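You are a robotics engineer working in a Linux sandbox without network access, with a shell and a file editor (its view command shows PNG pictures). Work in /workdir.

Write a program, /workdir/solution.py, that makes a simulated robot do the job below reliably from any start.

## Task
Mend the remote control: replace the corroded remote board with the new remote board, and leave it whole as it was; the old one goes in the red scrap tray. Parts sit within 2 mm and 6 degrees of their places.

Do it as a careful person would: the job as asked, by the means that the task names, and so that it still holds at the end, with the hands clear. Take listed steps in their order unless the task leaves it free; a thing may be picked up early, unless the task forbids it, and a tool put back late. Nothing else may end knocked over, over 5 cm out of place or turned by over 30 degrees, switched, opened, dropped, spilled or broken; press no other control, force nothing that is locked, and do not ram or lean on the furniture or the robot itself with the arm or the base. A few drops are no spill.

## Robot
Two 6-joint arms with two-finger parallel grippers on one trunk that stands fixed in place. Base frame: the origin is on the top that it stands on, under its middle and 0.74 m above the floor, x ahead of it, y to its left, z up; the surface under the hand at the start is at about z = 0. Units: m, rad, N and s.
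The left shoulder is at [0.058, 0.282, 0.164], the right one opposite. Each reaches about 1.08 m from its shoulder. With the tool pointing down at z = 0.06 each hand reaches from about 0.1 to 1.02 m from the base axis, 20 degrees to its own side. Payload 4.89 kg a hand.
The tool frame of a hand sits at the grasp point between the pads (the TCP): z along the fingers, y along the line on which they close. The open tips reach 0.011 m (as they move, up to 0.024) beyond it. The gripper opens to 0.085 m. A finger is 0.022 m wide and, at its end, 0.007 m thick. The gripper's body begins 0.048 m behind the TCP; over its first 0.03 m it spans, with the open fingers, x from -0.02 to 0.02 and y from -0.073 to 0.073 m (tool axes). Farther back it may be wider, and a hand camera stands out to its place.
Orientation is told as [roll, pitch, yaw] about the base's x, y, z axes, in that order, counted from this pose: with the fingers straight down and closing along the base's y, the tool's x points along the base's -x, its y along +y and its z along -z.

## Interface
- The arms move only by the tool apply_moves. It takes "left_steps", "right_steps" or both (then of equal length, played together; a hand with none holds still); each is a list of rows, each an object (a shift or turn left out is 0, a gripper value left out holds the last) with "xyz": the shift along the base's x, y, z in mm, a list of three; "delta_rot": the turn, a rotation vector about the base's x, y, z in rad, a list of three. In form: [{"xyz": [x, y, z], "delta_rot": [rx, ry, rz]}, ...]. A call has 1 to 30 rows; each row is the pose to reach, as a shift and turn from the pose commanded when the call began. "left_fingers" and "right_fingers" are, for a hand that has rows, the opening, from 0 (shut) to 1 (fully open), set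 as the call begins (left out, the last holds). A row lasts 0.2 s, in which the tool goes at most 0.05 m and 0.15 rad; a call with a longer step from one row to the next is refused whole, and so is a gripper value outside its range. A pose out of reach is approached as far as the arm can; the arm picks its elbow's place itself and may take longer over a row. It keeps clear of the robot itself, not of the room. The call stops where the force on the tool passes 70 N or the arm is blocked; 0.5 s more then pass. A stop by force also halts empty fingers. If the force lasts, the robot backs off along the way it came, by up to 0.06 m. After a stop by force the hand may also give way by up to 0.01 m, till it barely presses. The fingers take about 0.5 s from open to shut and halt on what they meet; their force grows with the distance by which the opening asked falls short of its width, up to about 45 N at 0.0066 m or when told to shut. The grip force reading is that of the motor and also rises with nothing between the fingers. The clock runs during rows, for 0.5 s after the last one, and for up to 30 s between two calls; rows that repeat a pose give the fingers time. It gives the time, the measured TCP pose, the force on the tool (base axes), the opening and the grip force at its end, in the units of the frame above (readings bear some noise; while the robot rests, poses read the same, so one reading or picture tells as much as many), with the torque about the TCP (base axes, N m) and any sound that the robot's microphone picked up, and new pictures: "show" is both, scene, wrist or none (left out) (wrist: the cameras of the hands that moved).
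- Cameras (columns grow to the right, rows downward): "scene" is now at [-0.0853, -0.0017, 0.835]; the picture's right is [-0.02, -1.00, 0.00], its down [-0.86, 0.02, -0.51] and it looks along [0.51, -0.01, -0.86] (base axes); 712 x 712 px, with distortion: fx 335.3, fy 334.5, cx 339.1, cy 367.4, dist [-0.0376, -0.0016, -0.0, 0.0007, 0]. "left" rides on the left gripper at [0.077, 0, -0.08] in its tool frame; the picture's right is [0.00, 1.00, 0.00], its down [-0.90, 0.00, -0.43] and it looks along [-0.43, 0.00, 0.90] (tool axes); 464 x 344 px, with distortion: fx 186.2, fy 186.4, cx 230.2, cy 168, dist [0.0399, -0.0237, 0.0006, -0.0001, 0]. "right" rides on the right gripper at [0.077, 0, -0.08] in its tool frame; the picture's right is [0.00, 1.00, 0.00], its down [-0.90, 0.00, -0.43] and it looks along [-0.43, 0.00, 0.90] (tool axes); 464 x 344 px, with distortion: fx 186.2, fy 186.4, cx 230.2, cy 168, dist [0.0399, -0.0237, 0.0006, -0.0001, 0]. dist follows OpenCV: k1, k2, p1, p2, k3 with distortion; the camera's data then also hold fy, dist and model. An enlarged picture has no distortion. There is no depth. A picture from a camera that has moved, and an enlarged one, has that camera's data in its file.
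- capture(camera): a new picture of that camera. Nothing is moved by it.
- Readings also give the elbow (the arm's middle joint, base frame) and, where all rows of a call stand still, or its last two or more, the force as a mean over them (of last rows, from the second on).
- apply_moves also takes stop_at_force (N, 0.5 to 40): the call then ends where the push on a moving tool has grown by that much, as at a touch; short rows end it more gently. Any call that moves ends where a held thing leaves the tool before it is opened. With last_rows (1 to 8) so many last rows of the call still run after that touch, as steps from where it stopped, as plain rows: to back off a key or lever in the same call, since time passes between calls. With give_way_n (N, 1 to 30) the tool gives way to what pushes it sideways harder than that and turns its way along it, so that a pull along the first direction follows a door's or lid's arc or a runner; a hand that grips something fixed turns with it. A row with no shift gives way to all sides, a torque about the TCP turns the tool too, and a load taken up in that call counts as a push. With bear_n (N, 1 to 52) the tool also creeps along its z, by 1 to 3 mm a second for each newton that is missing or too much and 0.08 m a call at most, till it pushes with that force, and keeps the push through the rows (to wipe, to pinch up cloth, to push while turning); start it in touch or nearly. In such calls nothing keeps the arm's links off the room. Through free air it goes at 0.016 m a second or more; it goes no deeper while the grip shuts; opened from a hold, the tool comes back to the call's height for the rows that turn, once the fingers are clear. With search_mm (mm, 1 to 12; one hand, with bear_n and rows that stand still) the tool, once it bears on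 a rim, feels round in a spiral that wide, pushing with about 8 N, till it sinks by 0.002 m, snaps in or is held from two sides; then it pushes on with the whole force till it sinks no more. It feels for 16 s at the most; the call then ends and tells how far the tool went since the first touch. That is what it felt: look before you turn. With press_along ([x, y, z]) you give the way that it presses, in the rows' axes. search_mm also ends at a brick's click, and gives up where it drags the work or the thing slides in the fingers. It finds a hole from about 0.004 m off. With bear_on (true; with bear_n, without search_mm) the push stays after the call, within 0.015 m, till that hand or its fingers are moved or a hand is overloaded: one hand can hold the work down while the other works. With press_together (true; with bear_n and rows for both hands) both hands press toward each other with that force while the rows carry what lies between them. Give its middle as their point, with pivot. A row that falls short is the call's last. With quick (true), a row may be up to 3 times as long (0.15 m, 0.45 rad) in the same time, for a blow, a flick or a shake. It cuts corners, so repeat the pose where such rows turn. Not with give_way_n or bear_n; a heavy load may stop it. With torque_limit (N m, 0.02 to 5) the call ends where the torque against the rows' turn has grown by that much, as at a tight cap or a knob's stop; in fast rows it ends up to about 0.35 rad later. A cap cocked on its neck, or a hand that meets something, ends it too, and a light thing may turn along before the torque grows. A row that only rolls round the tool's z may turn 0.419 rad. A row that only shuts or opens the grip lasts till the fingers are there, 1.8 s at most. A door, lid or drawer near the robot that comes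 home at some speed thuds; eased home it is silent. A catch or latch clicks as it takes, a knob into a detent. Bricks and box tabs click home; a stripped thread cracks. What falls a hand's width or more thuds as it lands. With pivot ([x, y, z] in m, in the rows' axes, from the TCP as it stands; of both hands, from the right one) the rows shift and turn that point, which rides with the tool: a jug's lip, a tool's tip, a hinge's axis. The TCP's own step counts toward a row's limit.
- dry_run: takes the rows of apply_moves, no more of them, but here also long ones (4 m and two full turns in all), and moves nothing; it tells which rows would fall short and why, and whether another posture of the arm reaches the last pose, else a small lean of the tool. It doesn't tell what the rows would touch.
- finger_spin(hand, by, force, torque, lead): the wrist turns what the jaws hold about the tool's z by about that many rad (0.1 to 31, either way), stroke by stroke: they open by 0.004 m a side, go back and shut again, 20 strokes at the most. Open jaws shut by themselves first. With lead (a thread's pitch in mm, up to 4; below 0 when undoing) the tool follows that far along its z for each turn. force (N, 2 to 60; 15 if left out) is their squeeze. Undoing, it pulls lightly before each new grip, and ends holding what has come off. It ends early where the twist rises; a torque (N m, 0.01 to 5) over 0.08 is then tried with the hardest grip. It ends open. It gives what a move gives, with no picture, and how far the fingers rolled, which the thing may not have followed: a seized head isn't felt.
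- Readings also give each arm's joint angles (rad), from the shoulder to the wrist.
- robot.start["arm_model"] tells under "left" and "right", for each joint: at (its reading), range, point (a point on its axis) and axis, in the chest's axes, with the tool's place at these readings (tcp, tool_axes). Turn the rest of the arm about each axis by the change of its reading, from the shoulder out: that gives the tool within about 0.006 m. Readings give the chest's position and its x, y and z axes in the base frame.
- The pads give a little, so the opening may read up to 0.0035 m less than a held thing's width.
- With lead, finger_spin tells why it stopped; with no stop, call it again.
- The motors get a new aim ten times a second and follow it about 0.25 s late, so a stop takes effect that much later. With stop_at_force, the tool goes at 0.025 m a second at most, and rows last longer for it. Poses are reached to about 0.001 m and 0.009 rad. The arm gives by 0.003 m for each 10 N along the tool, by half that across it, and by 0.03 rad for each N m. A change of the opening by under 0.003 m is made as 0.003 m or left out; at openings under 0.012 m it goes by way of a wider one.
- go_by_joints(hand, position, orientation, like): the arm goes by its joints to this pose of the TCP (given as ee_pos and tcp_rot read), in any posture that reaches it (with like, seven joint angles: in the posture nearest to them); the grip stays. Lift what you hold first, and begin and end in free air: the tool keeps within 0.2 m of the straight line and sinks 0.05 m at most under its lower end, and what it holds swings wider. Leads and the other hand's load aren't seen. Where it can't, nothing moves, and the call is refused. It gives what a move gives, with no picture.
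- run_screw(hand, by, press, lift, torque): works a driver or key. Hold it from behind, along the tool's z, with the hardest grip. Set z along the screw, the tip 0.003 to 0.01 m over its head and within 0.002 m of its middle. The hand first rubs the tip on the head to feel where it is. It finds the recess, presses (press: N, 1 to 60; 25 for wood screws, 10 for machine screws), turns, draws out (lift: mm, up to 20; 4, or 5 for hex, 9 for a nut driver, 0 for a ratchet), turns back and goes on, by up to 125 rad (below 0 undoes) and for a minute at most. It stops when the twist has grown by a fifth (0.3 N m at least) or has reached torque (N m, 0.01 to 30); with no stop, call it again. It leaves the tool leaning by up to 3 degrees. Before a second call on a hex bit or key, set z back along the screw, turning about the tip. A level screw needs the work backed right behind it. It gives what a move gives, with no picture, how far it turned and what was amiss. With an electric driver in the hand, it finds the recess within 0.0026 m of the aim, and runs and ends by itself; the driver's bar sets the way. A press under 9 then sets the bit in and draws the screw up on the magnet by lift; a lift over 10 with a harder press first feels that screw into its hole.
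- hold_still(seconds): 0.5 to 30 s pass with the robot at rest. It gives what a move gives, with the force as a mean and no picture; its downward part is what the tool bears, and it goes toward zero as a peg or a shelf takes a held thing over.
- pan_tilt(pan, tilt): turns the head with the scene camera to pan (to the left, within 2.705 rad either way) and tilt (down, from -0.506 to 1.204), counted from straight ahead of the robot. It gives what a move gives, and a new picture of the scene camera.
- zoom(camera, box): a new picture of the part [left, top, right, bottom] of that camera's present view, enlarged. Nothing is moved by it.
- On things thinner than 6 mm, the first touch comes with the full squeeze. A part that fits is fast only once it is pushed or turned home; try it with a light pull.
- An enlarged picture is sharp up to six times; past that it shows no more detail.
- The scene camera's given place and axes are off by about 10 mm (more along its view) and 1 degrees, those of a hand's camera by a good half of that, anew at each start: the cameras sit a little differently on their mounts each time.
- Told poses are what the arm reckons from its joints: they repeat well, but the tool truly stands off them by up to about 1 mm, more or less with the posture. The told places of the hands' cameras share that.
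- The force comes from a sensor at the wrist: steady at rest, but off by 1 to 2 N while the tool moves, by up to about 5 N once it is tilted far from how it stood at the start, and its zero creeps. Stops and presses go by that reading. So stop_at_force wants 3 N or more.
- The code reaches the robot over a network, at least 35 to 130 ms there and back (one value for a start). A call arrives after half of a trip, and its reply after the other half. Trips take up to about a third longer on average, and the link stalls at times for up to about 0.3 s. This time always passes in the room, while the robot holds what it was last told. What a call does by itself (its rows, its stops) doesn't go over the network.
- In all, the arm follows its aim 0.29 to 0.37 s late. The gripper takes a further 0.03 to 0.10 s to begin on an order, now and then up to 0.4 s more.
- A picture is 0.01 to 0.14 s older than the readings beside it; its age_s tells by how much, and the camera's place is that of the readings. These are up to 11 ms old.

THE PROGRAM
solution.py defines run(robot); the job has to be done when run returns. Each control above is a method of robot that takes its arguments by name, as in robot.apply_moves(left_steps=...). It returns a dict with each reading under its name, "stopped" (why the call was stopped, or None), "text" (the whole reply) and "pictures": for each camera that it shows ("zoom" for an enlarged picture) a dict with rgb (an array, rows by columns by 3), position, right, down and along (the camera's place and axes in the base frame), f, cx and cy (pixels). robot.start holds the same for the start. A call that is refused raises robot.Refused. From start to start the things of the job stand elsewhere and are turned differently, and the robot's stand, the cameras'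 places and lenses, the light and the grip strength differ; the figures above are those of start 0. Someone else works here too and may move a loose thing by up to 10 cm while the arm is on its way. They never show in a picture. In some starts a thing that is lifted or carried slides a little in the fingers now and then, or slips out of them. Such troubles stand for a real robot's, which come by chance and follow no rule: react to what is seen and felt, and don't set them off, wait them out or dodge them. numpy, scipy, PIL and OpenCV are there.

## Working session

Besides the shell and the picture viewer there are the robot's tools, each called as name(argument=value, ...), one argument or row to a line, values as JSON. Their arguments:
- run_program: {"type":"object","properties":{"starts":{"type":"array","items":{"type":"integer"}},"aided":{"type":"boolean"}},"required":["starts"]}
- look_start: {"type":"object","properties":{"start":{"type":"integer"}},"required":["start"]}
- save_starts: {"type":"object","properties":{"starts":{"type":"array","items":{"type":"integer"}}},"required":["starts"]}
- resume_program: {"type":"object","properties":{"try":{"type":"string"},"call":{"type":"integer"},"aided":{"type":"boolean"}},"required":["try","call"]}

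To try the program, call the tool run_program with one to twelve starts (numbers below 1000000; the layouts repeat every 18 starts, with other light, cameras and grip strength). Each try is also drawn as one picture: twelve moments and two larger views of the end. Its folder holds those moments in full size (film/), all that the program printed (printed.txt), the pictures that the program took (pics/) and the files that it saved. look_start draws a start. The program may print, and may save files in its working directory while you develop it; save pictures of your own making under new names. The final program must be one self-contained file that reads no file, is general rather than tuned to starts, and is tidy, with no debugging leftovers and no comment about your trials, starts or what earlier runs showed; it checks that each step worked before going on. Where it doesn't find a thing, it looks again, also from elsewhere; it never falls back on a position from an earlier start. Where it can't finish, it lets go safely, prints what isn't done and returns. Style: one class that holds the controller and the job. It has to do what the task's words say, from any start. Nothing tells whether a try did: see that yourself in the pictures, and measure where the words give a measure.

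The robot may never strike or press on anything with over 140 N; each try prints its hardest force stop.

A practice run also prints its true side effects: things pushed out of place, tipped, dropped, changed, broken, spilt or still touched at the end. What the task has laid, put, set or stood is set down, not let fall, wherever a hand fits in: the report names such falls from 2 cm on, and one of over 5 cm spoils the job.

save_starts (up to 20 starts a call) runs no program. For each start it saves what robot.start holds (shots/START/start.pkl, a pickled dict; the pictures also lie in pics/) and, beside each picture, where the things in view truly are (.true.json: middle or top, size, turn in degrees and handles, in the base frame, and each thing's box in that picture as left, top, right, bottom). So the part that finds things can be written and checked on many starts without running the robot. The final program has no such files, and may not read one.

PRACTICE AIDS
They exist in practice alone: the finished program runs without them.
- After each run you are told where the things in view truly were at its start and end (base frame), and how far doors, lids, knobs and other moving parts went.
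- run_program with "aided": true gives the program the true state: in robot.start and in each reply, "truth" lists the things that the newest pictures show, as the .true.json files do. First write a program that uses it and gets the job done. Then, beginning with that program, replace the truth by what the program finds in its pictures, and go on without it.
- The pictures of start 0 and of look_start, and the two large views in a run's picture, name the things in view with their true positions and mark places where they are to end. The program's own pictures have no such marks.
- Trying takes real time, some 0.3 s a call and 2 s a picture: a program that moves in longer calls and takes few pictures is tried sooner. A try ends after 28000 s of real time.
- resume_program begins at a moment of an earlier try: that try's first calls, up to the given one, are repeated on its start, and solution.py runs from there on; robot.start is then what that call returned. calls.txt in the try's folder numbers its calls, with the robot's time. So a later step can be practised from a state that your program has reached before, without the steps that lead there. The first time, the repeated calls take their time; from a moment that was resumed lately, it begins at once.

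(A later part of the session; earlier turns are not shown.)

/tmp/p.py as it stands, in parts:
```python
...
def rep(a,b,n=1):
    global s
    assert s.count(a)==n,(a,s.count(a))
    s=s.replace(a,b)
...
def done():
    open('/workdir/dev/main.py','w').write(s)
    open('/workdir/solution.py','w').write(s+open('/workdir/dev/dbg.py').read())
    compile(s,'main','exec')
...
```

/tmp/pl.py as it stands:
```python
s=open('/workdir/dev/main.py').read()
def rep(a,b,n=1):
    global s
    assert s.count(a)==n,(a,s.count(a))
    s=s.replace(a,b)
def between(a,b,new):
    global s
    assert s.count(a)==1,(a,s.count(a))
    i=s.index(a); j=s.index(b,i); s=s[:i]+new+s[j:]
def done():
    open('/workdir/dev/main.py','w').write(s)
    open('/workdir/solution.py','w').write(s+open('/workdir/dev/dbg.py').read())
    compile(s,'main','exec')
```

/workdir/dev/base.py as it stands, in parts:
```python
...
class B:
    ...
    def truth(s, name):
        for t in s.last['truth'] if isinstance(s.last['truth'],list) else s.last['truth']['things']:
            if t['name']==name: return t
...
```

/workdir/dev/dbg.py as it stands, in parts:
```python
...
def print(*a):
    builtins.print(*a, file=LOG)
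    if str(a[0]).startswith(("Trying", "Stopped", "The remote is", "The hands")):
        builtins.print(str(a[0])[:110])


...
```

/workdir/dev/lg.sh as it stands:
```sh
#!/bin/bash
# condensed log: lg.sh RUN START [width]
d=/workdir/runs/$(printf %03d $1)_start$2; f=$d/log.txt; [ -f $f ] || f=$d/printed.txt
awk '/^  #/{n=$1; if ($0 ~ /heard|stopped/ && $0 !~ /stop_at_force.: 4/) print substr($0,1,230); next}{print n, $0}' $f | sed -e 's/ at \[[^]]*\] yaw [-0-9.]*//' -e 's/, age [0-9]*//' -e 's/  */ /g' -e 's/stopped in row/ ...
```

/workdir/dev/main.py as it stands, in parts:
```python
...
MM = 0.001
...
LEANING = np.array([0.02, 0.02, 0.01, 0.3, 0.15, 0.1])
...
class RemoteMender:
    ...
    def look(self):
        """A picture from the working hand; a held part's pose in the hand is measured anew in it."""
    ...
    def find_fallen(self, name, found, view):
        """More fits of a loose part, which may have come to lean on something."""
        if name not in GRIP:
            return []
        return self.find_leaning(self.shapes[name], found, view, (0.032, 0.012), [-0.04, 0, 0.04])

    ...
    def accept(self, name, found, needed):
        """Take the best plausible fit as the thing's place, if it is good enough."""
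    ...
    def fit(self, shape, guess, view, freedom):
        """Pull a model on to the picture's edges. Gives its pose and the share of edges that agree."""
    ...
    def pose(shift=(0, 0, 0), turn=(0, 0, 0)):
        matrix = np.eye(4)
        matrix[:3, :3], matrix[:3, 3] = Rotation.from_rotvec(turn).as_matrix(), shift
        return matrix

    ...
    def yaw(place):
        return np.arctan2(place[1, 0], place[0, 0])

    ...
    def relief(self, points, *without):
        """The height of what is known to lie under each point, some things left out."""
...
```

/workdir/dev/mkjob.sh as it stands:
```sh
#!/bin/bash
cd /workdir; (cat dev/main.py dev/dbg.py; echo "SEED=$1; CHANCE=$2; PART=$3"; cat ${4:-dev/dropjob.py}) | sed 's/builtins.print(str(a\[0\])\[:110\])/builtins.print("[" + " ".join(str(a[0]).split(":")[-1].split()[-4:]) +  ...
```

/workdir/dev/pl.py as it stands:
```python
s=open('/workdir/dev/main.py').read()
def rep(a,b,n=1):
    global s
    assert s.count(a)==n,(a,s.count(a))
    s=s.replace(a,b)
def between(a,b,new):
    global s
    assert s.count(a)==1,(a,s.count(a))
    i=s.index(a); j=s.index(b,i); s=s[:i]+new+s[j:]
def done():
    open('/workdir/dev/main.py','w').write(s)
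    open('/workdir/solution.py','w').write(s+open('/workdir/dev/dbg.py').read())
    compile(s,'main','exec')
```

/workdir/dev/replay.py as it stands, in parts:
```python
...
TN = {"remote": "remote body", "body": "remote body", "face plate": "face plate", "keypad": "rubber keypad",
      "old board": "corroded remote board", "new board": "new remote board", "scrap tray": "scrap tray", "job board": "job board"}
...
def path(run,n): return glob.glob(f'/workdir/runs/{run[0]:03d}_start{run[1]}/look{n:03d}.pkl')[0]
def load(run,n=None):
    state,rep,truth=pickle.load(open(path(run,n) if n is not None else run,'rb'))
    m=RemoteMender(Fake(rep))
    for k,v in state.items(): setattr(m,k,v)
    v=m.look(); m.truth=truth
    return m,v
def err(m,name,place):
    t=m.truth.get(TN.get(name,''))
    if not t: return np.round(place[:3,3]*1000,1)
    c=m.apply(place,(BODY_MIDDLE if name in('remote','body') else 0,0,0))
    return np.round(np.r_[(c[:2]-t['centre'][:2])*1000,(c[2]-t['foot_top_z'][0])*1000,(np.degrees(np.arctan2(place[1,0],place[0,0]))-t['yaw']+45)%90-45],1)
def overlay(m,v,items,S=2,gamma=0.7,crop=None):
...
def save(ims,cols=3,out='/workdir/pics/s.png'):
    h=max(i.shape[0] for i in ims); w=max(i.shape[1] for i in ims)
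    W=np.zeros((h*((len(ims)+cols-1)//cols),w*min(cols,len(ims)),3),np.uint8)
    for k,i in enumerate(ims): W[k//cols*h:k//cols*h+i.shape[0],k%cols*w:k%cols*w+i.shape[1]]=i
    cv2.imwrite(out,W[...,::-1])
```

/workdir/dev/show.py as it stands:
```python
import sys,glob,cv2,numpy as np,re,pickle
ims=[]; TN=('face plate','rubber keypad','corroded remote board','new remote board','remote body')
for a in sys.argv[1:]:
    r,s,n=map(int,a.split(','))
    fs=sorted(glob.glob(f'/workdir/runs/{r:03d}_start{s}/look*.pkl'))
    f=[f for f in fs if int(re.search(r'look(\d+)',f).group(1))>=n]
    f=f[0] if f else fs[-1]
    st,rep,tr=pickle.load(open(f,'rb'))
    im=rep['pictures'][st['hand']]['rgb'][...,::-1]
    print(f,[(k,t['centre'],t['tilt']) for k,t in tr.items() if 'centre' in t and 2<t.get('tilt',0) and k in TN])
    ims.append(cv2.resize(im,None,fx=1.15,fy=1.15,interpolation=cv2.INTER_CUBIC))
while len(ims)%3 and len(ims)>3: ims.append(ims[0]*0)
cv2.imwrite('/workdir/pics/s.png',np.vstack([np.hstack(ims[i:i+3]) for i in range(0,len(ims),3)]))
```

View /workdir/pics/s.png

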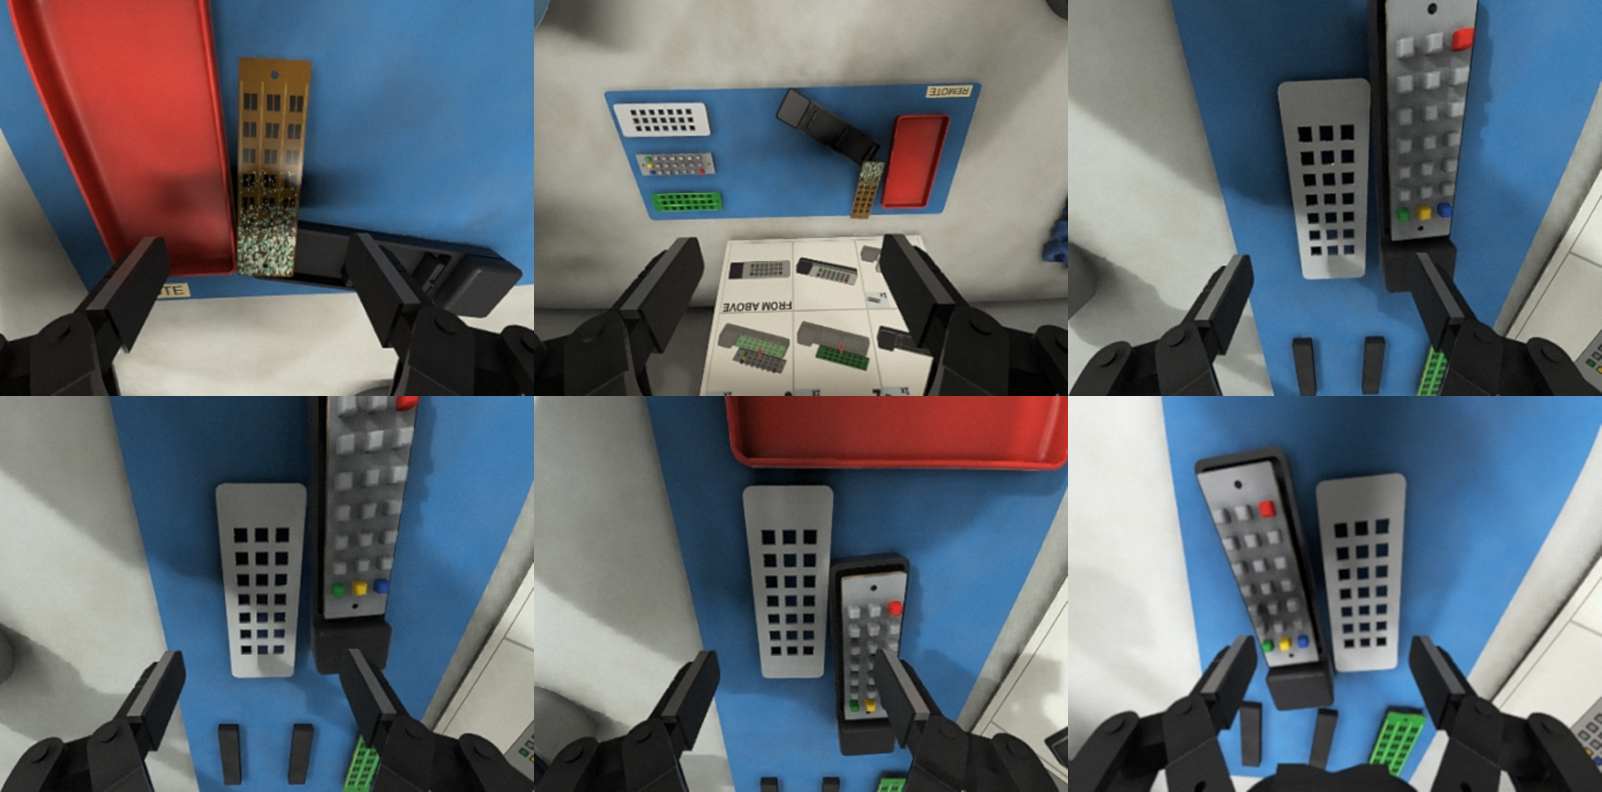

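```bash
cd /workdir; cat > /tmp/t3.py <<'EOF'
import sys; sys.path.insert(0,'/workdir/dev')
from replay import *
ims=[]
for n in (231,234,236):
    m,v=load((59,27),n)
    t=m.truth[TN['old board']]; print(n,t['centre'],t['yaw'],t['tilt'],np.round(m.places['old board'][:3,3]*1000), np.degrees(m.yaw(m.places['old board'])))
    best=[]
    for pitch in (0.157,-0.157):
        g=m.pose((0.41,0.133,0.0155),(0,0,np.radians(-4)))@m.pose(turn=(0,pitch,0))
        best.append(m.fit(m.shapes['old board'],g,v,LEANING))
    p,q=max(best,key=lambda h:h[1]); print(q,err(m,'old board',p))
    ims.append(overlay(m,v,[('old board',p)],S=1))
save([cv2.resize(i,None,fx=1.15,fy=1.15) for i in ims])
EOF
python3 /tmp/t3.py
```

```text
231 [0.41, 0.133, 0.016] 176.0 9 [453. 131.  18.] -4.583331434441403
0.9299968071519795 [-0.8  0.7  8.4  0.4]
234 [0.41, 0.133, 0.016] 176.0 9 [453. 131.  18.] -4.583331434441403
0.5767195767195767 [-1.5  0.2 12.3  0.4]
236 [0.41, 0.133, 0.016] 176.0 9 [453. 131.  18.] -4.583331434441403
0.5730820105820106 [-1.1  2.2 12.5  1. ]
```

View /workdir/pics/s.png

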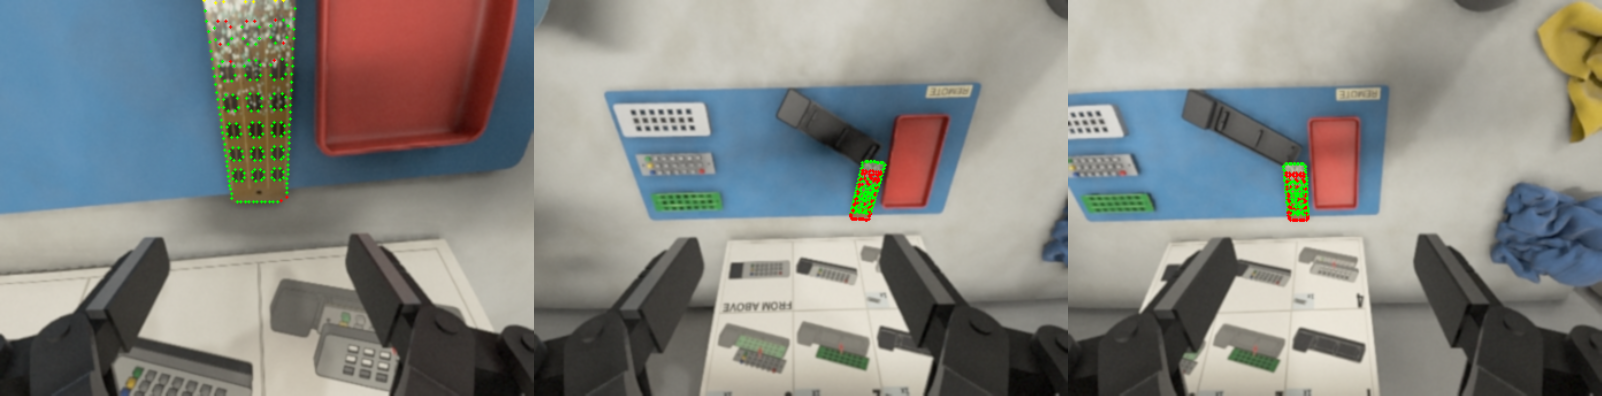

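```bash
cd /workdir; cat dev/pl.py - > /tmp/p.py <<'EOF'
rep("self.places[name]) and attempt >= bool(self.held):","self.places[name]) and attempt:")
rep('''        return self.accept(name, found + self.find_fallen(name, found, view), 0.55)
''','''        # From far off, even a weak sign of a lost thing is worth a closer look.
        needed = 0.45 if near is None and name in self.places else 0.55
        return self.accept(name, found + self.find_fallen(name, found, view), needed)
''')
rep('''        touched = place @ self.pose(turn=(0, 0, edge * np.pi / 2)) @ self.pose((0, -(width, length)[edge % 2] / 2, height))
''','''        turned = place @ self.pose(turn=(0, 0, edge * np.pi / 2))
        touched = turned @ self.pose((0, -(width, length)[edge % 2] / 2, height))
''')
rep('''        start[2, 3] = tips[:, 2] = self.relief(tips, name).max()
''','''        # Only the fingers' ends are straight; higher up, their backs would jam the part down.
        start[2, 3] = tips[:, 2] = max(self.relief(tips, name).max(), touched[2, 3] - 6 * MM)
''')
rep("0.8 * MM if start[2, 3] > self.floor + 5 * MM else -3 * MM","0.8 * MM if start[2, 3] > self.floor + 3 * MM else -3 * MM")
done()
EOF
python3 /tmp/p.py; dev/mkjob.sh 11 0.9 '["old board","new board","face plate","keypad"]'
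```

```text
(no output)
```

run_program(
  starts=[18,20,22,23,25,26,28,30,31,32,33,35],
  aided=true,
)

```text
start 18: the program ran to its end; ended at 569 s after 360 calls; force stops 0; side effects: none; picture: runs/060_start18/film.png
truly, at the start (base frame, m): remote body middle [0.224, 0.053, 0.02], turned -93.0 degrees; new remote board middle [0.362, -0.109, 0.016], turned -91.0 degrees; rubber keypad middle [0.225, 0.073, 0.032], turned -93.0 degrees; face plate middle [0.225, 0.073, 0.026], turned -93.0 degrees; red scrap tray top [0.335, 0.116, 0.011], turned -8.0 degrees; remote control leaflet middle [0.573, 0.038, 0.133], turned -91.0 degrees; scrap tray middle [0.335, 0.116, 0.016], turned 172.0 degrees
truly, at the end (base frame, m): remote body middle [0.222, 0.053, 0.02], turned -93.0 degrees; new remote board middle [0.223, 0.073, 0.026], turned -93.0 degrees; rubber keypad middle [0.271, -0.019, 0.018], turned -90.0 degrees; face plate middle [0.211, -0.121, 0.013], turned -91.0 degrees; corroded remote board middle [0.326, 0.112, 0.012], turned -98.0 degrees; red scrap tray top [0.335, 0.116, 0.011], turned -8.0 degrees; blue t-shirt middle [0.454, 0.701, 0.046], its own corners (two of the hem, then the upper outer ends) [[0.411, 0.603, 0.002], [0.43, 0.635, 0.001], [0.494, 0.605, 0.03], [0.479, 0.605, 0.004]], the middle of its top edge [0.475, 0.76, 0.079], 13% lying open
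<face plate 0.39 #74> <keypad 0.69 #149> <old board 0.92 #204> <new board 0.20 #233> [longer where it was.] [needed a better grip.] <keypad 0.57 #331> [cannot find the keypad.]

start 20: the program ran to its end; ended at 458 s after 265 calls; force stops 1, the hardest at 70 N; side effects: none; picture: runs/060_start20/film.png
truly, at the start (base frame, m): remote body middle [0.237, 0.111, 0.02], turned -45.0 degrees; new remote board middle [0.338, -0.135, 0.016], turned -87.0 degrees; rubber keypad middle [0.223, 0.126, 0.032], turned -45.0 degrees; face plate middle [0.223, 0.126, 0.026], turned -45.0 degrees; red scrap tray top [0.252, 0.281, 0.011], turned 93.0 degrees; remote control leaflet middle [0.516, 0.052, 0.133], turned -88.0 degrees; blue t-shirt middle [0.404, 0.701, 0.046], its own corners (two of the hem, then the upper outer ends) [[0.361, 0.603, 0.002], [0.38, 0.635, 0.001], [0.444, 0.605, 0.03], [0.429, 0.605, 0.004]], the middle of its top edge [0.425, 0.76, 0.079], 13% lying open; job board middle [0.253, 0.071, 0.008], turned -87.0 degrees; scrap tray middle [0.252, 0.281, 0.016], turned -87.0 degrees
truly, at the end (base frame, m): remote body middle [0.236, 0.111, 0.02], turned -45.0 degrees; new remote board middle [0.338, -0.135, 0.016], turned -87.0 degrees; rubber keypad middle [0.187, -0.143, 0.02], turned -87.0 degrees; face plate middle [0.262, -0.139, 0.013], turned -87.0 degrees; corroded remote board middle [0.234, 0.188, 0.015], turned -27.0 degrees; red scrap tray top [0.252, 0.282, 0.011], turned 93.0 degrees; blue t-shirt middle [0.404, 0.701, 0.046], its own corners (two of the hem, then the upper outer ends) [[0.361, 0.603, 0.002], [0.38, 0.635, 0.001], [0.444, 0.605, 0.03], [0.429, 0.605, 0.004]], the middle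 of its top edge [0.425, 0.76, 0.079], 13% lying open; scrap tray middle [0.252, 0.282, 0.016], turned -87.0 degrees
<face plate 0.69 #66> <keypad 0.52 #130> <old board 0.37 #211> [hand ran into something.]

start 22: the program ran to its end; ended at 702 s after 447 calls; force stops 0; side effects: none; picture: runs/060_start22/film.png
truly, at the start (base frame, m): remote body middle [0.238, 0.082, 0.02], turned -91.0 degrees; new remote board middle [0.378, -0.075, 0.016], turned -87.0 degrees; rubber keypad middle [0.238, 0.102, 0.032], turned -91.0 degrees; face plate middle [0.238, 0.102, 0.026], turned -91.0 degrees; red scrap tray top [0.291, 0.341, 0.011], turned 93.0 degrees; remote control leaflet middle [0.573, 0.079, 0.133], turned -91.0 degrees; job board middle [0.292, 0.13, 0.008], turned -87.0 degrees; scrap tray middle [0.291, 0.341, 0.016], turned -87.0 degrees; blue t-shirt middle [0.454, 0.751, 0.046], its own corners (two of the hem, then the upper outer ends) [[0.411, 0.653, 0.002], [0.43, 0.685, 0.001], [0.494, 0.655, 0.03], [0.479, 0.655, 0.004]], the middle of its top edge [0.475, 0.81, 0.079], 13% lying open
truly, at the end (base frame, m): remote body middle [0.24, 0.08, 0.02], turned -91.0 degrees; new remote board middle [0.24, 0.1, 0.026], turned -91.0 degrees; rubber keypad middle [0.24, 0.1, 0.032], turned -91.0 degrees; face plate middle [0.24, 0.1, 0.026], turned -91.0 degrees; corroded remote board middle [0.297, 0.34, 0.012], turned 3.0 degrees; red scrap tray top [0.291, 0.341, 0.011], turned 93.0 degrees; scrap tray middle [0.291, 0.341, 0.016], turned -87.0 degrees; remote control leaflet middle [0.573, 0.079, 0.133], turned -91.0 degrees; blue t-shirt middle [0.454, 0.751, 0.046], its own corners (two of the hem,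 then the upper outer ends) [[0.411, 0.653, 0.002], [0.43, 0.685, 0.001], [0.494, 0.655, 0.03], [0.479, 0.655, 0.004]], the middle of its top edge [0.475, 0.81, 0.079], 13% lying open
<face plate 0.67 #75> <new board 0.32 #238> [needed a better grip.] <keypad 0.15 #347> <face plate 0.73 #399> [in the scrap tray.]

start 23: the program ran to its end; ended at 739 s after 482 calls; force stops 0; side effects: none; picture: runs/060_start23/film.png
truly, at the start (base frame, m): remote body middle [0.317, 0.098, 0.02], turned -82.0 degrees; new remote board middle [0.383, -0.136, 0.016], turned -89.0 degrees; rubber keypad middle [0.314, 0.118, 0.032], turned -82.0 degrees; face plate middle [0.314, 0.118, 0.026], turned -82.0 degrees; red scrap tray top [0.308, 0.282, 0.011], turned 91.0 degrees; remote control leaflet middle [0.548, 0.092, 0.133], turned -91.0 degrees; blue t-shirt middle [0.454, 0.701, 0.046], its own corners (two of the hem, then the upper outer ends) [[0.411, 0.603, 0.002], [0.43, 0.635, 0.001], [0.494, 0.605, 0.03], [0.479, 0.605, 0.004]], the middle of its top edge [0.475, 0.76, 0.079], 13% lying open; job board middle [0.303, 0.072, 0.008], turned -89.0 degrees; scrap tray middle [0.308, 0.282, 0.016], turned -89.0 degrees
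truly, at the end (base frame, m): remote body middle [0.316, 0.098, 0.02], turned -82.0 degrees; new remote board middle [0.313, 0.118, 0.026], turned -82.0 degrees; rubber keypad middle [0.313, 0.118, 0.032], turned -82.0 degrees; face plate middle [0.313, 0.118, 0.026], turned -82.0 degrees; corroded remote board middle [0.309, 0.282, 0.012], turned 1.0 degrees; red scrap tray top [0.308, 0.282, 0.011], turned 91.0 degrees; scrap tray middle [0.308, 0.282, 0.016], turned -89.0 degrees; blue t-shirt middle [0.454, 0.701, 0.046], its own corners (two of the hem, then the upper outer ends) [[0.411, 0.603, 0.002], [0.43, 0.635, 0.001], [0.494, 0.605, 0.03], [0.479, 0.605, 0.004]], the middle of its top edge [0.475, 0.76, 0.079], 13% lying open; remote control leaflet middle [0.548, 0.092, 0.133], turned -91.0 degrees
<face plate 0.99 #78> <keypad 0.17 #150> <old board 0.11 #201> <new board 0.40 #266> <keypad 0.47 #330> [sit in its place.] <face plate 0.25 #423> [in the scrap tray.]

start 25: the program ran to its end; ended at 782 s after 465 calls; force stops 0; side effects: none; picture: runs/060_start25/film.png
truly, at the start (base frame, m): remote body middle [0.284, 0.037, 0.02], turned -124.0 degrees; new remote board middle [0.364, -0.142, 0.016], turned -92.0 degrees; rubber keypad middle [0.295, 0.054, 0.032], turned -124.0 degrees; face plate middle [0.295, 0.054, 0.026], turned -124.0 degrees; red scrap tray top [0.31, 0.28, 0.011], turned 88.0 degrees; remote control leaflet middle [0.544, -0.043, 0.133], turned -92.0 degrees; scrap tray middle [0.31, 0.28, 0.016], turned -92.0 degrees; blue t-shirt middle [0.454, 0.701, 0.046], its own corners (two of the hem, then the upper outer ends) [[0.411, 0.603, 0.002], [0.43, 0.635, 0.001], [0.494, 0.605,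 0.03], [0.479, 0.605, 0.004]], the middle of its top edge [0.475, 0.76, 0.079], 13% lying open; job board middle [0.295, 0.07, 0.008], turned -92.0 degrees
truly, at the end (base frame, m): remote body middle [0.287, 0.037, 0.02], turned -125.0 degrees; new remote board middle [0.299, 0.053, 0.026], turned -125.0 degrees; rubber keypad middle [0.298, 0.053, 0.032], turned -125.0 degrees; face plate middle [0.298, 0.053, 0.026], turned -124.0 degrees; corroded remote board middle [0.311, 0.279, 0.012], turned -1.0 degrees; red scrap tray top [0.31, 0.28, 0.011], turned 88.0 degrees; scrap tray middle [0.31, 0.28, 0.016], turned -92.0 degrees; blue t-shirt middle [0.454, 0.701, 0.046], its own corners (two of the hem, then the upper outer ends) [[0.411, 0.603, 0.002], [0.43, 0.635, 0.001], [0.494, 0.605, 0.03], [0.479, 0.605, 0.004]], the middle of its top edge [0.475, 0.76, 0.079], 13% lying open
<face plate 0.57 #73> <keypad 0.10 #143> <old board 0.06 #205> <new board 0.22 #271> [needed a better grip.] <keypad 0.33 #354> <face plate 0.53 #412> [in the scrap tray.]

start 26: the program ran to its end; ended at 772 s after 477 calls; force stops 0; side effects: none; picture: runs/060_start26/film.png
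truly, at the start (base frame, m): remote body middle [0.259, -0.012, 0.02], turned -90.0 degrees; new remote board middle [0.396, -0.209, 0.016], turned -94.0 degrees; rubber keypad middle [0.259, 0.008, 0.032], turned -90.0 degrees; face plate middle [0.259, 0.008, 0.026], turned -90.0 degrees; red scrap tray top [0.36, 0.214, 0.011], turned 86.0 degrees; remote control leaflet middle [0.625, -0.076, 0.133], turned -90.0 degrees; scrap tray middle [0.36, 0.214, 0.016], turned -94.0 degrees; job board middle [0.336, 0.006, 0.008], turned -94.0 degrees
truly, at the end (base frame, m): remote body middle [0.261, -0.013, 0.02], turned -90.0 degrees; new remote board middle [0.261, 0.007, 0.026], turned -91.0 degrees; rubber keypad middle [0.261, 0.007, 0.032], turned -90.0 degrees; face plate middle [0.261, 0.007, 0.026], turned -90.0 degrees; corroded remote board middle [0.361, 0.214, 0.012], turned -4.0 degrees; red scrap tray top [0.36, 0.214, 0.011], turned 86.0 degrees; blue t-shirt middle [0.504, 0.651, 0.046], its own corners (two of the hem, then the upper outer ends) [[0.461, 0.553, 0.002], [0.48, 0.585, 0.001], [0.544, 0.555, 0.03], [0.529, 0.555, 0.004]], the middle of its top edge [0.525, 0.71, 0.079], 13% lying open; scrap tray middle [0.36, 0.214, 0.016], turned -94.0 degrees
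<face plate 0.60 #72> <keypad 0.88 #141> <old board 0.30 #198> [needed a better grip.] <new board 0.46 #311> <keypad 0.97 #366> <face plate 0.24 #428> [in the scrap tray.]

start 28: the program ran to its end; ended at 759 s after 452 calls; force stops 0; side effects: none; picture: runs/060_start28/film.png
truly, at the start (base frame, m): remote body middle [0.328, 0.01, 0.02], turned -87.0 degrees; new remote board middle [0.427, -0.192, 0.016], turned -91.0 degrees; rubber keypad middle [0.327, 0.03, 0.032], turned -87.0 degrees; face plate middle [0.327, 0.03, 0.026], turned -87.0 degrees; red scrap tray top [0.367, 0.228, 0.011], turned 89.0 degrees; remote control leaflet middle [0.616, -0.061, 0.133], turned -90.0 degrees; scrap tray middle [0.367, 0.228, 0.016], turned -91.0 degrees; job board middle [0.354, 0.019, 0.008], turned -91.0 degrees
truly, at the end (base frame, m): remote body middle [0.315, 0.008, 0.02], turned -79.0 degrees; new remote board middle [0.311, 0.027, 0.026], turned -79.0 degrees; rubber keypad middle [0.312, 0.027, 0.032], turned -79.0 degrees; face plate middle [0.312, 0.027, 0.026], turned -79.0 degrees; corroded remote board middle [0.367, 0.228, 0.012], turned -1.0 degrees; red scrap tray top [0.367, 0.228, 0.011], turned 89.0 degrees; blue t-shirt middle [0.504, 0.651, 0.046], its own corners (two of the hem, then the upper outer ends) [[0.461, 0.553, 0.002], [0.48, 0.585, 0.001], [0.544, 0.555, 0.03], [0.529, 0.555, 0.004]], the middle of its top edge [0.525, 0.71, 0.079], 13% lying open; scrap tray middle [0.367, 0.228, 0.016], turned -91.0 degrees
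<face plate 0.40 #72> <keypad 0.41 #141> <old board 0.20 #191> [MADE ROOM] <new board 0.19 #267> [needed a better grip.] <keypad 0.32 #349> <face plate 0.24 #403> [in the scrap tray.]

start 30: the program ran to its end; ended at 1048 s after 620 calls; force stops 0; side effects: none; picture: runs/060_start30/film.png
truly, at the start (base frame, m): remote body middle [0.335, -0.053, 0.02], turned -66.0 degrees; new remote board middle [0.442, -0.197, 0.016], turned -85.0 degrees; rubber keypad middle [0.326, -0.035, 0.032], turned -66.0 degrees; face plate middle [0.326, -0.035, 0.026], turned -66.0 degrees; red scrap tray top [0.344, 0.216, 0.011], turned 95.0 degrees; remote control leaflet middle [0.62, 0.07, 0.133], turned -91.0 degrees; scrap tray middle [0.344, 0.216, 0.016], turned -85.0 degrees; job board middle [0.35, 0.006, 0.008], turned -85.0 degrees
truly, at the end (base frame, m): remote body middle [0.33, -0.054, 0.02], turned -67.0 degrees; new remote board middle [0.408, -0.152, 0.008], turned -91.0 degrees; rubber keypad middle [0.292, -0.209, 0.02], turned -85.0 degrees; face plate middle [0.41, -0.01, 0.013], turned -85.0 degrees; corroded remote board middle [0.341, 0.196, 0.012], turned 5.0 degrees; red scrap tray top [0.344, 0.216, 0.011], turned 95.0 degrees; blue t-shirt middle [0.504, 0.651, 0.046], its own corners (two of the hem, then the upper outer ends) [[0.461, 0.553, 0.002], [0.48, 0.585, 0.001], [0.544, 0.555, 0.03], [0.529, 0.555, 0.004]], the middle of its top edge [0.525, 0.71, 0.079], 13% lying open; scrap tray middle [0.344, 0.216, 0.016], turned -85.0 degrees; remote control leaflet middle [0.62, 0.07, 0.133], turned -91.0 degrees
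<face plate 0.14 #73> <keypad 0.78 #147> <old board 0.91 #208> <new board 0.24 #239> [be pushed clear first.] [be pushed clear first.] [be pushed clear first.] [be pushed clear first.] [be pushed clear first.] [be pushed clear first.] [be pushed clear first.] [be pushed clear first.] [be pushed clear first.] [be pushed clear first.] [be pushed clear first.] [be pushed clear first.] [be pushed clear first.] [be pushed clear first.] [be pushed clear first.] [be pushed clear first.] [be pushed clear first.] [be pushed clear first.] [be pushed clear first.] [fit the new board.]

start 31: the program ran to its end; ended at 520 s after 327 calls; force stops 0; side effects: none; picture: runs/060_start31/film.png
truly, at the start (base frame, m): remote body middle [0.264, 0.095, 0.02], turned -46.0 degrees; new remote board middle [0.317, -0.149, 0.016], turned -92.0 degrees; rubber keypad middle [0.25, 0.109, 0.032], turned -46.0 degrees; face plate middle [0.25, 0.109, 0.026], turned -46.0 degrees; red scrap tray top [0.265, 0.273, 0.011], turned 88.0 degrees; remote control leaflet middle [0.506, 0.125, 0.133], turned -91.0 degrees; scrap tray middle [0.265, 0.273, 0.016], turned -92.0 degrees; blue t-shirt middle [0.404, 0.701, 0.046], its own corners (two of the hem, then the upper outer ends) [[0.361, 0.603, 0.002], [0.38, 0.635, 0.001], [0.444, 0.605, 0.03], [0.429, 0.605, 0.004]], the middle of its top edge [0.425, 0.76, 0.079], 13% lying open
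truly, at the end (base frame, m): remote body middle [0.263, 0.094, 0.02], turned -45.0 degrees; new remote board middle [0.269, 0.046, 0.024], turned -50.0 degrees; rubber keypad middle [0.242, -0.146, 0.02], turned -92.0 degrees; face plate middle [0.166, -0.145, 0.013], turned -92.0 degrees; corroded remote board middle [0.266, 0.273, 0.012], turned -2.0 degrees; red scrap tray top [0.265, 0.273, 0.011], turned 88.0 degrees; remote control leaflet middle [0.506, 0.125, 0.133], turned -91.0 degrees; blue t-shirt middle [0.404, 0.701, 0.046], its own corners (two of the hem, then the upper outer ends) [[0.361, 0.603, 0.002], [0.38, 0.635, 0.001], [0.444, 0.605, 0.03], [0.429, 0.605, 0.004]], the middle of its top edge [0.425, 0.76, 0.079], 13% lying open; scrap tray middle [0.265, 0.273, 0.016], turned -92.0 degrees
<face plate 0.16 #79> <keypad 0.96 #159> <old board 0.52 #216> <new board 0.11 #278> [find the new board.]

start 32: the program ran to its end; ended at 818 s after 503 calls; force stops 0; side effects: none; picture: runs/060_start32/film.png
truly, at the start (base frame, m): remote body middle [0.299, -0.008, 0.02], turned -88.0 degrees; new remote board middle [0.444, -0.156, 0.016], turned -86.0 degrees; rubber keypad middle [0.298, 0.012, 0.032], turned -88.0 degrees; face plate middle [0.298, 0.012, 0.026], turned -88.0 degrees; red scrap tray top [0.347, 0.258, 0.011], turned 94.0 degrees; remote control leaflet middle [0.617, 0.072, 0.133], turned -89.0 degrees; scrap tray middle [0.347, 0.258, 0.016], turned -86.0 degrees; job board middle [0.353, 0.048, 0.008], turned -86.0 degrees
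truly, at the end (base frame, m): remote body middle [0.302, -0.006, 0.02], turned -88.0 degrees; new remote board middle [0.301, 0.014, 0.026], turned -88.0 degrees; rubber keypad middle [0.301, 0.014, 0.032], turned -88.0 degrees; face plate middle [0.301, 0.014, 0.026], turned -88.0 degrees; corroded remote board middle [0.348, 0.258, 0.012], turned 4.0 degrees; red scrap tray top [0.347, 0.258, 0.011], turned 94.0 degrees; scrap tray middle [0.347, 0.258, 0.016], turned -86.0 degrees; blue t-shirt middle [0.504, 0.701, 0.046], its own corners (two of the hem, then the upper outer ends) [[0.461, 0.603, 0.002], [0.48, 0.635, 0.001], [0.544, 0.605, 0.03], [0.529, 0.605, 0.004]], the middle of its top edge [0.525, 0.76, 0.079], 13% lying open; remote control leaflet middle [0.617, 0.072, 0.133], turned -89.0 degrees
<face plate 0.02 #76> <keypad 0.86 #147> <old board 0.71 #201> <new board 0.49 #261> [on the new board.] [on the new board.] [needed a better grip.] <keypad 0.12 #388> <face plate 0.32 #441> [in the scrap tray.]

start 33: the program ran to its end; ended at 630 s after 388 calls; force stops 0; side effects: none; picture: runs/060_start33/film.png
truly, at the start (base frame, m): remote body middle [0.324, 0.004, 0.02], turned -123.0 degrees; new remote board middle [0.405, -0.195, 0.016], turned -95.0 degrees; rubber keypad middle [0.334, 0.02, 0.032], turned -123.0 degrees; face plate middle [0.334, 0.02, 0.026], turned -123.0 degrees; red scrap tray top [0.376, 0.229, 0.011], turned 85.0 degrees; remote control leaflet middle [0.617, 0.009, 0.133], turned -93.0 degrees; scrap tray middle [0.376, 0.229, 0.016], turned -95.0 degrees; job board middle [0.348, 0.02, 0.008], turned -95.0 degrees
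truly, at the end (base frame, m): remote body middle [0.323, 0.003, 0.02], turned -123.0 degrees; new remote board middle [0.333, 0.019, 0.026], turned -122.0 degrees; rubber keypad middle [0.35, -0.059, 0.012], turned -120.0 degrees; face plate middle [0.256, -0.184, 0.013], turned -95.0 degrees; corroded remote board middle [0.376, 0.229, 0.012], turned -5.0 degrees; red scrap tray top [0.376, 0.229, 0.011], turned 85.0 degrees; blue t-shirt middle [0.504, 0.651, 0.046], its own corners (two of the hem, then the upper outer ends) [[0.461, 0.553, 0.002], [0.48, 0.585, 0.001], [0.544, 0.555, 0.03], [0.529, 0.555, 0.004]], the middle of its top edge [0.525, 0.71, 0.079], 13% lying open; scrap tray middle [0.376, 0.229, 0.016], turned -95.0 degrees
<keypad 0.69 #125> [close on the keypad.] <old board 0.16 #228> <new board 0.06 #294> <keypad 0.76 #354> [cannot find the keypad.]

start 35: the program ran to its end; ended at 902 s after 587 calls; force stops 0; side effects: none; picture: runs/060_start35/film.png
truly, at the start (base frame, m): remote body middle [0.329, -0.027, 0.02], turned -79.0 degrees; new remote board middle [0.437, -0.195, 0.016], turned -88.0 degrees; rubber keypad middle [0.325, -0.008, 0.032], turned -79.0 degrees; face plate middle [0.325, -0.008, 0.026], turned -79.0 degrees; red scrap tray top [0.356, 0.222, 0.011], turned 92.0 degrees; remote control leaflet middle [0.603, 0.001, 0.133], turned -89.0 degrees; scrap tray middle [0.356, 0.222, 0.016], turned -88.0 degrees; job board middle [0.354, 0.012, 0.008], turned -88.0 degrees
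truly, at the end (base frame, m): remote body middle [0.317, -0.028, 0.02], turned -83.0 degrees; new remote board middle [0.315, -0.009, 0.026], turned -83.0 degrees; rubber keypad middle [0.315, -0.008, 0.032], turned -83.0 degrees; face plate middle [0.315, -0.008, 0.026], turned -82.0 degrees; corroded remote board middle [0.357, 0.246, 0.012], turned -2.0 degrees; red scrap tray top [0.357, 0.246, 0.011], turned 88.0 degrees; blue t-shirt middle [0.504, 0.651, 0.046], its own corners (two of the hem, then the upper outer ends) [[0.461, 0.553, 0.002], [0.48, 0.585, 0.001], [0.544, 0.555, 0.03], [0.529, 0.555, 0.004]], the middle of its top edge [0.525, 0.71, 0.079], 13% lying open; scrap tray middle [0.357, 0.246, 0.016], turned -92.0 degrees
<face plate 0.46 #66> <keypad 0.07 #135> <old board 0.81 #193> [MADE ROOM] <new board 0.43 #268> [be pushed clear first.] [MADE ROOM] <keypad 0.13 #388> <face plate 0.18 #447> [hand cannot reach there.] [hand cannot reach there.] [hand cannot reach there.] [be pushed clear first.] [in the scrap tray.]
```

```bash
cd /workdir; tail -n +1 runs/060_start20/log.txt | grep -A30 "DROP old" | grep -v dry_run | cut -c1-170 | sed -n '8,30p' | grep -v "^  #2[0-1][0-9] " | head -14; dev/lg.sh 60 31 | grep -A8 "DROP new" | cut -c1-130; python3 dev/show.py 60,18,336 60,20,218 60,30,246 60,30,500 60,31,283 60,33,359
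```

```text
 ACCEPT [1.0, 0.39, 0.24] scrap tray at [251.1 282.1   7. ] yaw 2.9 tilt 0.0 | ERR xy [-0.9  1.1] z -0.0 yaw -0.1 (tilt 0, age 0)
  #220 384s l n4 [0.249, 0.1746, 0.0697] [-0.002, -0.003, -0.471] F[0.5, -0.2, 0.1] w0.0847 g0.1 {'stop_at_force': 7} 
  #221 385s l n1 [0.2489, 0.1746, 0.0697] [-0.002, -0.003, -0.471] F[0.2, -0.2, 0.4] w0.0847 g0.0 {'show': 'wrist'} 
 ACCEPT [0.53, 0.48, 0.33, 0.53] old board at [230.9 186.3  12.4] yaw -30.7 tilt 21.7 | ERR xy [-1.1  0.3] z 5.4 yaw 0.3 (tilt 21, age 0)
  #222 388s l n3 [0.2491, 0.1746, 0.0802] [-0.002, -0.003, -0.471] F[0.2, -0.5, 0.1] w0.0851 g0.1  
  #223 389s l n2 [0.2483, 0.1763, 0.0798] [-0.002, -0.003, -0.534] F[0.3, -0.4, 0.1] w0.0851 g0.1 {'left_fingers': 1.0} 
  #224 391s l n4 [0.2482, 0.1762, 0.07] [-0.002, -0.003, -0.534] F[0.4, -0.3, 0.0] w0.0847 g0.0 {'stop_at_force': 7} 
  #225 392s l n1 [0.2482, 0.1762, 0.0701] [-0.002, -0.003, -0.534] F[0.7, 0.0, 0.2] w0.0847 g0.1 {'show': 'wrist'} 
 ACCEPT [0.52, 0.38, 0.2, 0.54] old board at [230.8 185.9  12.8] yaw -30.9 tilt 22.1 | ERR xy [-1.2 -0.1] z 5.8 yaw 0.1 (tilt 21, age 0)
  #226 394s l n3 [0.2485, 0.1761, 0.0798] [-0.002, -0.003, -0.534] F[0.5, -0.4, 0.3] w0.0851 g0.0  
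  #227 396s l n3 [0.2807, 0.1568, 0.0796] [-0.002, -0.002, -0.534] F[-0.1, -0.5, 0.6] w0.0441 g0.2 {'left_fingers': 0.514} 
  #228 398s l n8 [0.2809, 0.1567, 0.0485] [-0.002, -0.002, -0.543] F[0.3, -0.1, 0.2] w0.0441 g0.1 {'stop_at_force': 7} 
  #229 400s l n5 [0.2807, 0.1567, 0.0373] [-0.002, -0.002, -0.543] F[0.0, -0.3, 0.3] w0.0441 g0.0 {'stop_at_force': 7} 
  #230 402s l n3 [0.2808, 0.1568, 0.0326] [-0.002, -0.002, -0.543] F[0.3, -0.5, 0.5] w0.0441 g0.0 {'stop_at_force': 7} 
#278 DROP new board
#280 Trying again to fit the new board: the new board slipped out of the fingers.
#284 ACCEPT [1.0, 0.39, 0.29] body tilt 0.0 | ERR xy [0.1 0.4] z 0.4 yaw -0.2 (tilt 0)
#288 ACCEPT [0.98, 0.29, 0.29] new board tilt 0.8 | ERR xy [ 0. -0.1] z -0.7 yaw 0.1 (tilt 0)
#293 ACCEPT [1.0, 0.3, 0.29] new board tilt 0.5 | ERR xy [ 0.1 -0.4] z -0.5 yaw 0.1 (tilt 0)
#297 HOLD [ 0.2 -0.2 18.9 7.9 -8.2 -2.7] new board tilt 0.7 | ERR xy [ 0.1 -0.2] z -0.4 yaw 0.1 (tilt 1)
 #298 459s l n12 [0.267, 0.0859, 0.0692] [0.007, 0.007, -0.811] F[-0.1, 0.4, -0.5] w0.0332 g0.0 [' 11 (left hand): the held thing 
#299 Trying again to fit the new board: the new board slipped out of the fingers.
#303 ACCEPT [0.64, 0.33, 0.15] body tilt 0.0 | ERR xy [1.3 1.6] z 0.3 yaw -1.4 (tilt 0)
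/workdir/runs/060_start18/look337.pkl [('rubber keypad', [0.271, -0.019, 0.018], 161)]
/workdir/runs/060_start20/look221.pkl [('corroded remote board', [0.232, 0.186, 0.015], 21)]
/workdir/runs/060_start30/look249.pkl [('new remote board', [0.413, -0.161, 0.012], 13)]
/workdir/runs/060_start30/look500.pkl []
/workdir/runs/060_start31/look284.pkl []
/workdir/runs/060_start33/look360.pkl [('rubber keypad', [0.35, -0.059, 0.012], 180)]
```

View /workdir/pics/s.png

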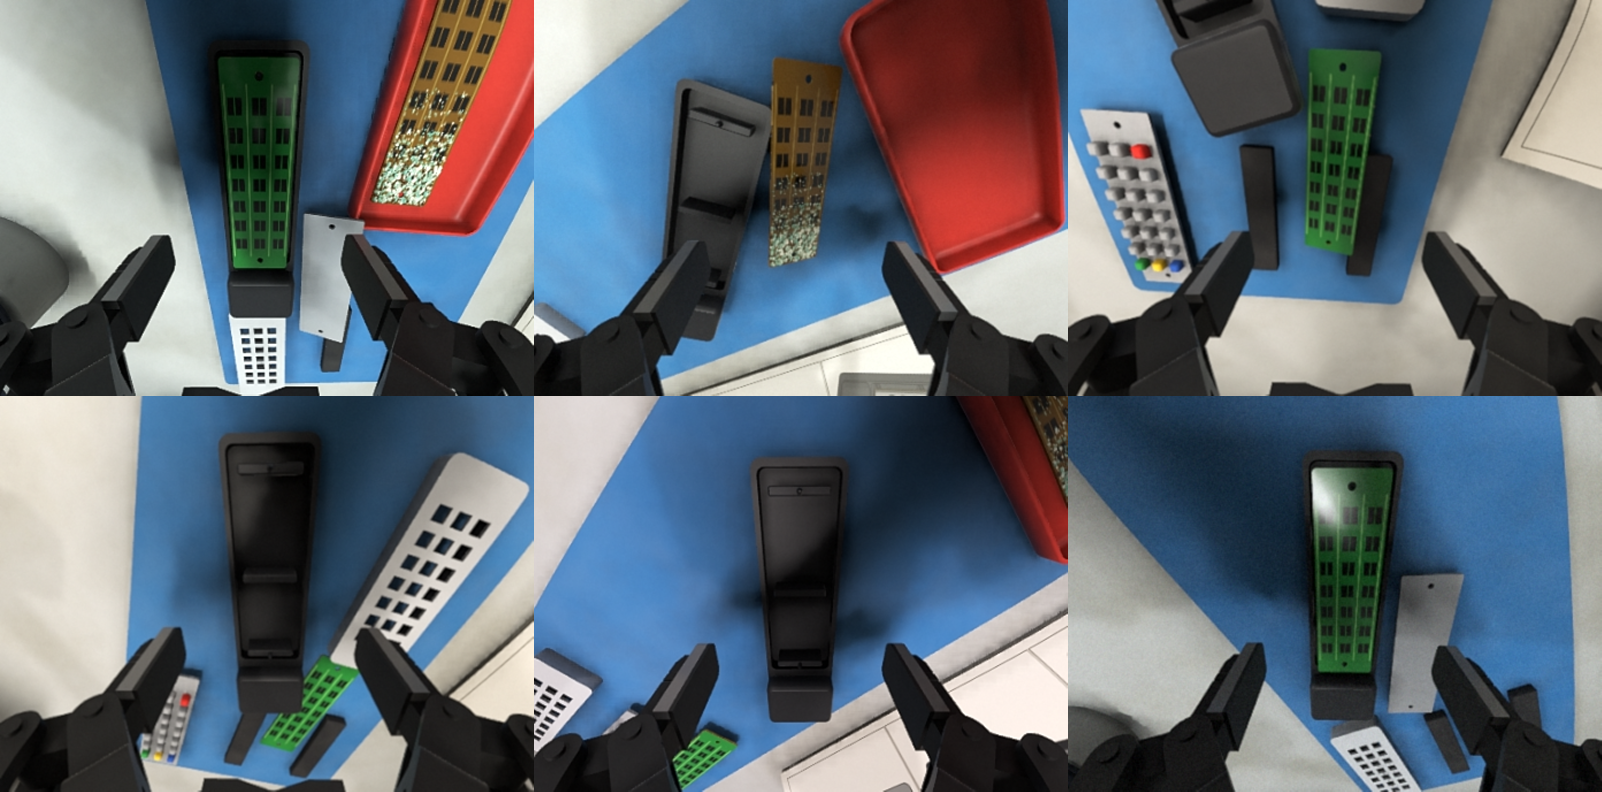

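```bash
cd /workdir; grep -v dry_run runs/060_start20/log.txt | grep -B4 -A2 -m1 "passed its" | cut -c1-200; python3 dev/show.py 60,31,303 60,31,307 54,21,9999
```

```text
  #257 445s l n2 [0.258, 0.1744, 0.0319] [0.0, 0.002, -0.515] F[0.2, -0.2, 0.4] w0.0441 g0.0  
  #258 446s l n2 [0.2592, 0.1742, 0.0319] [0.0, 0.002, -0.515] F[0.7, -0.7, 0.5] w0.0441 g0.1  
  #259 447s l n2 [0.2591, 0.1742, 0.0319] [0.0, 0.002, -0.515] F[0.4, -0.5, 0.1] w0.0441 g0.1  
  #260 449s l n8 [0.2583, 0.1742, 0.029] [0.0, 0.002, -0.515] F[0.3, -0.4, 0.9] w0.0441 g0.0 {'stop_at_force': 4} ['stopped in row 8 (left hand): the force on the tool changed by as much']
  #261 450s l n4 [0.2584, 0.1741, 0.03] [0.0, 0.0, -0.515] F[0.1, -0.8, 1.0] w0.0355 g17.1 {'left_fingers': 0.38} ['stopped in row 1 (left hand): the force on the tool passed its limit a']
Stopped: the hand ran into something.
Not done: put the old board in the scrap tray; fit the new board; fit the keypad; snap the face plate on
/workdir/runs/060_start31/look303.pkl [('new remote board', [0.269, 0.046, 0.024], 63)]
/workdir/runs/060_start31/look307.pkl [('new remote board', [0.269, 0.046, 0.024], 63)]
/workdir/runs/054_start21/look135.pkl [('face plate', [0.265, -0.085, 0.032], 90)]
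```

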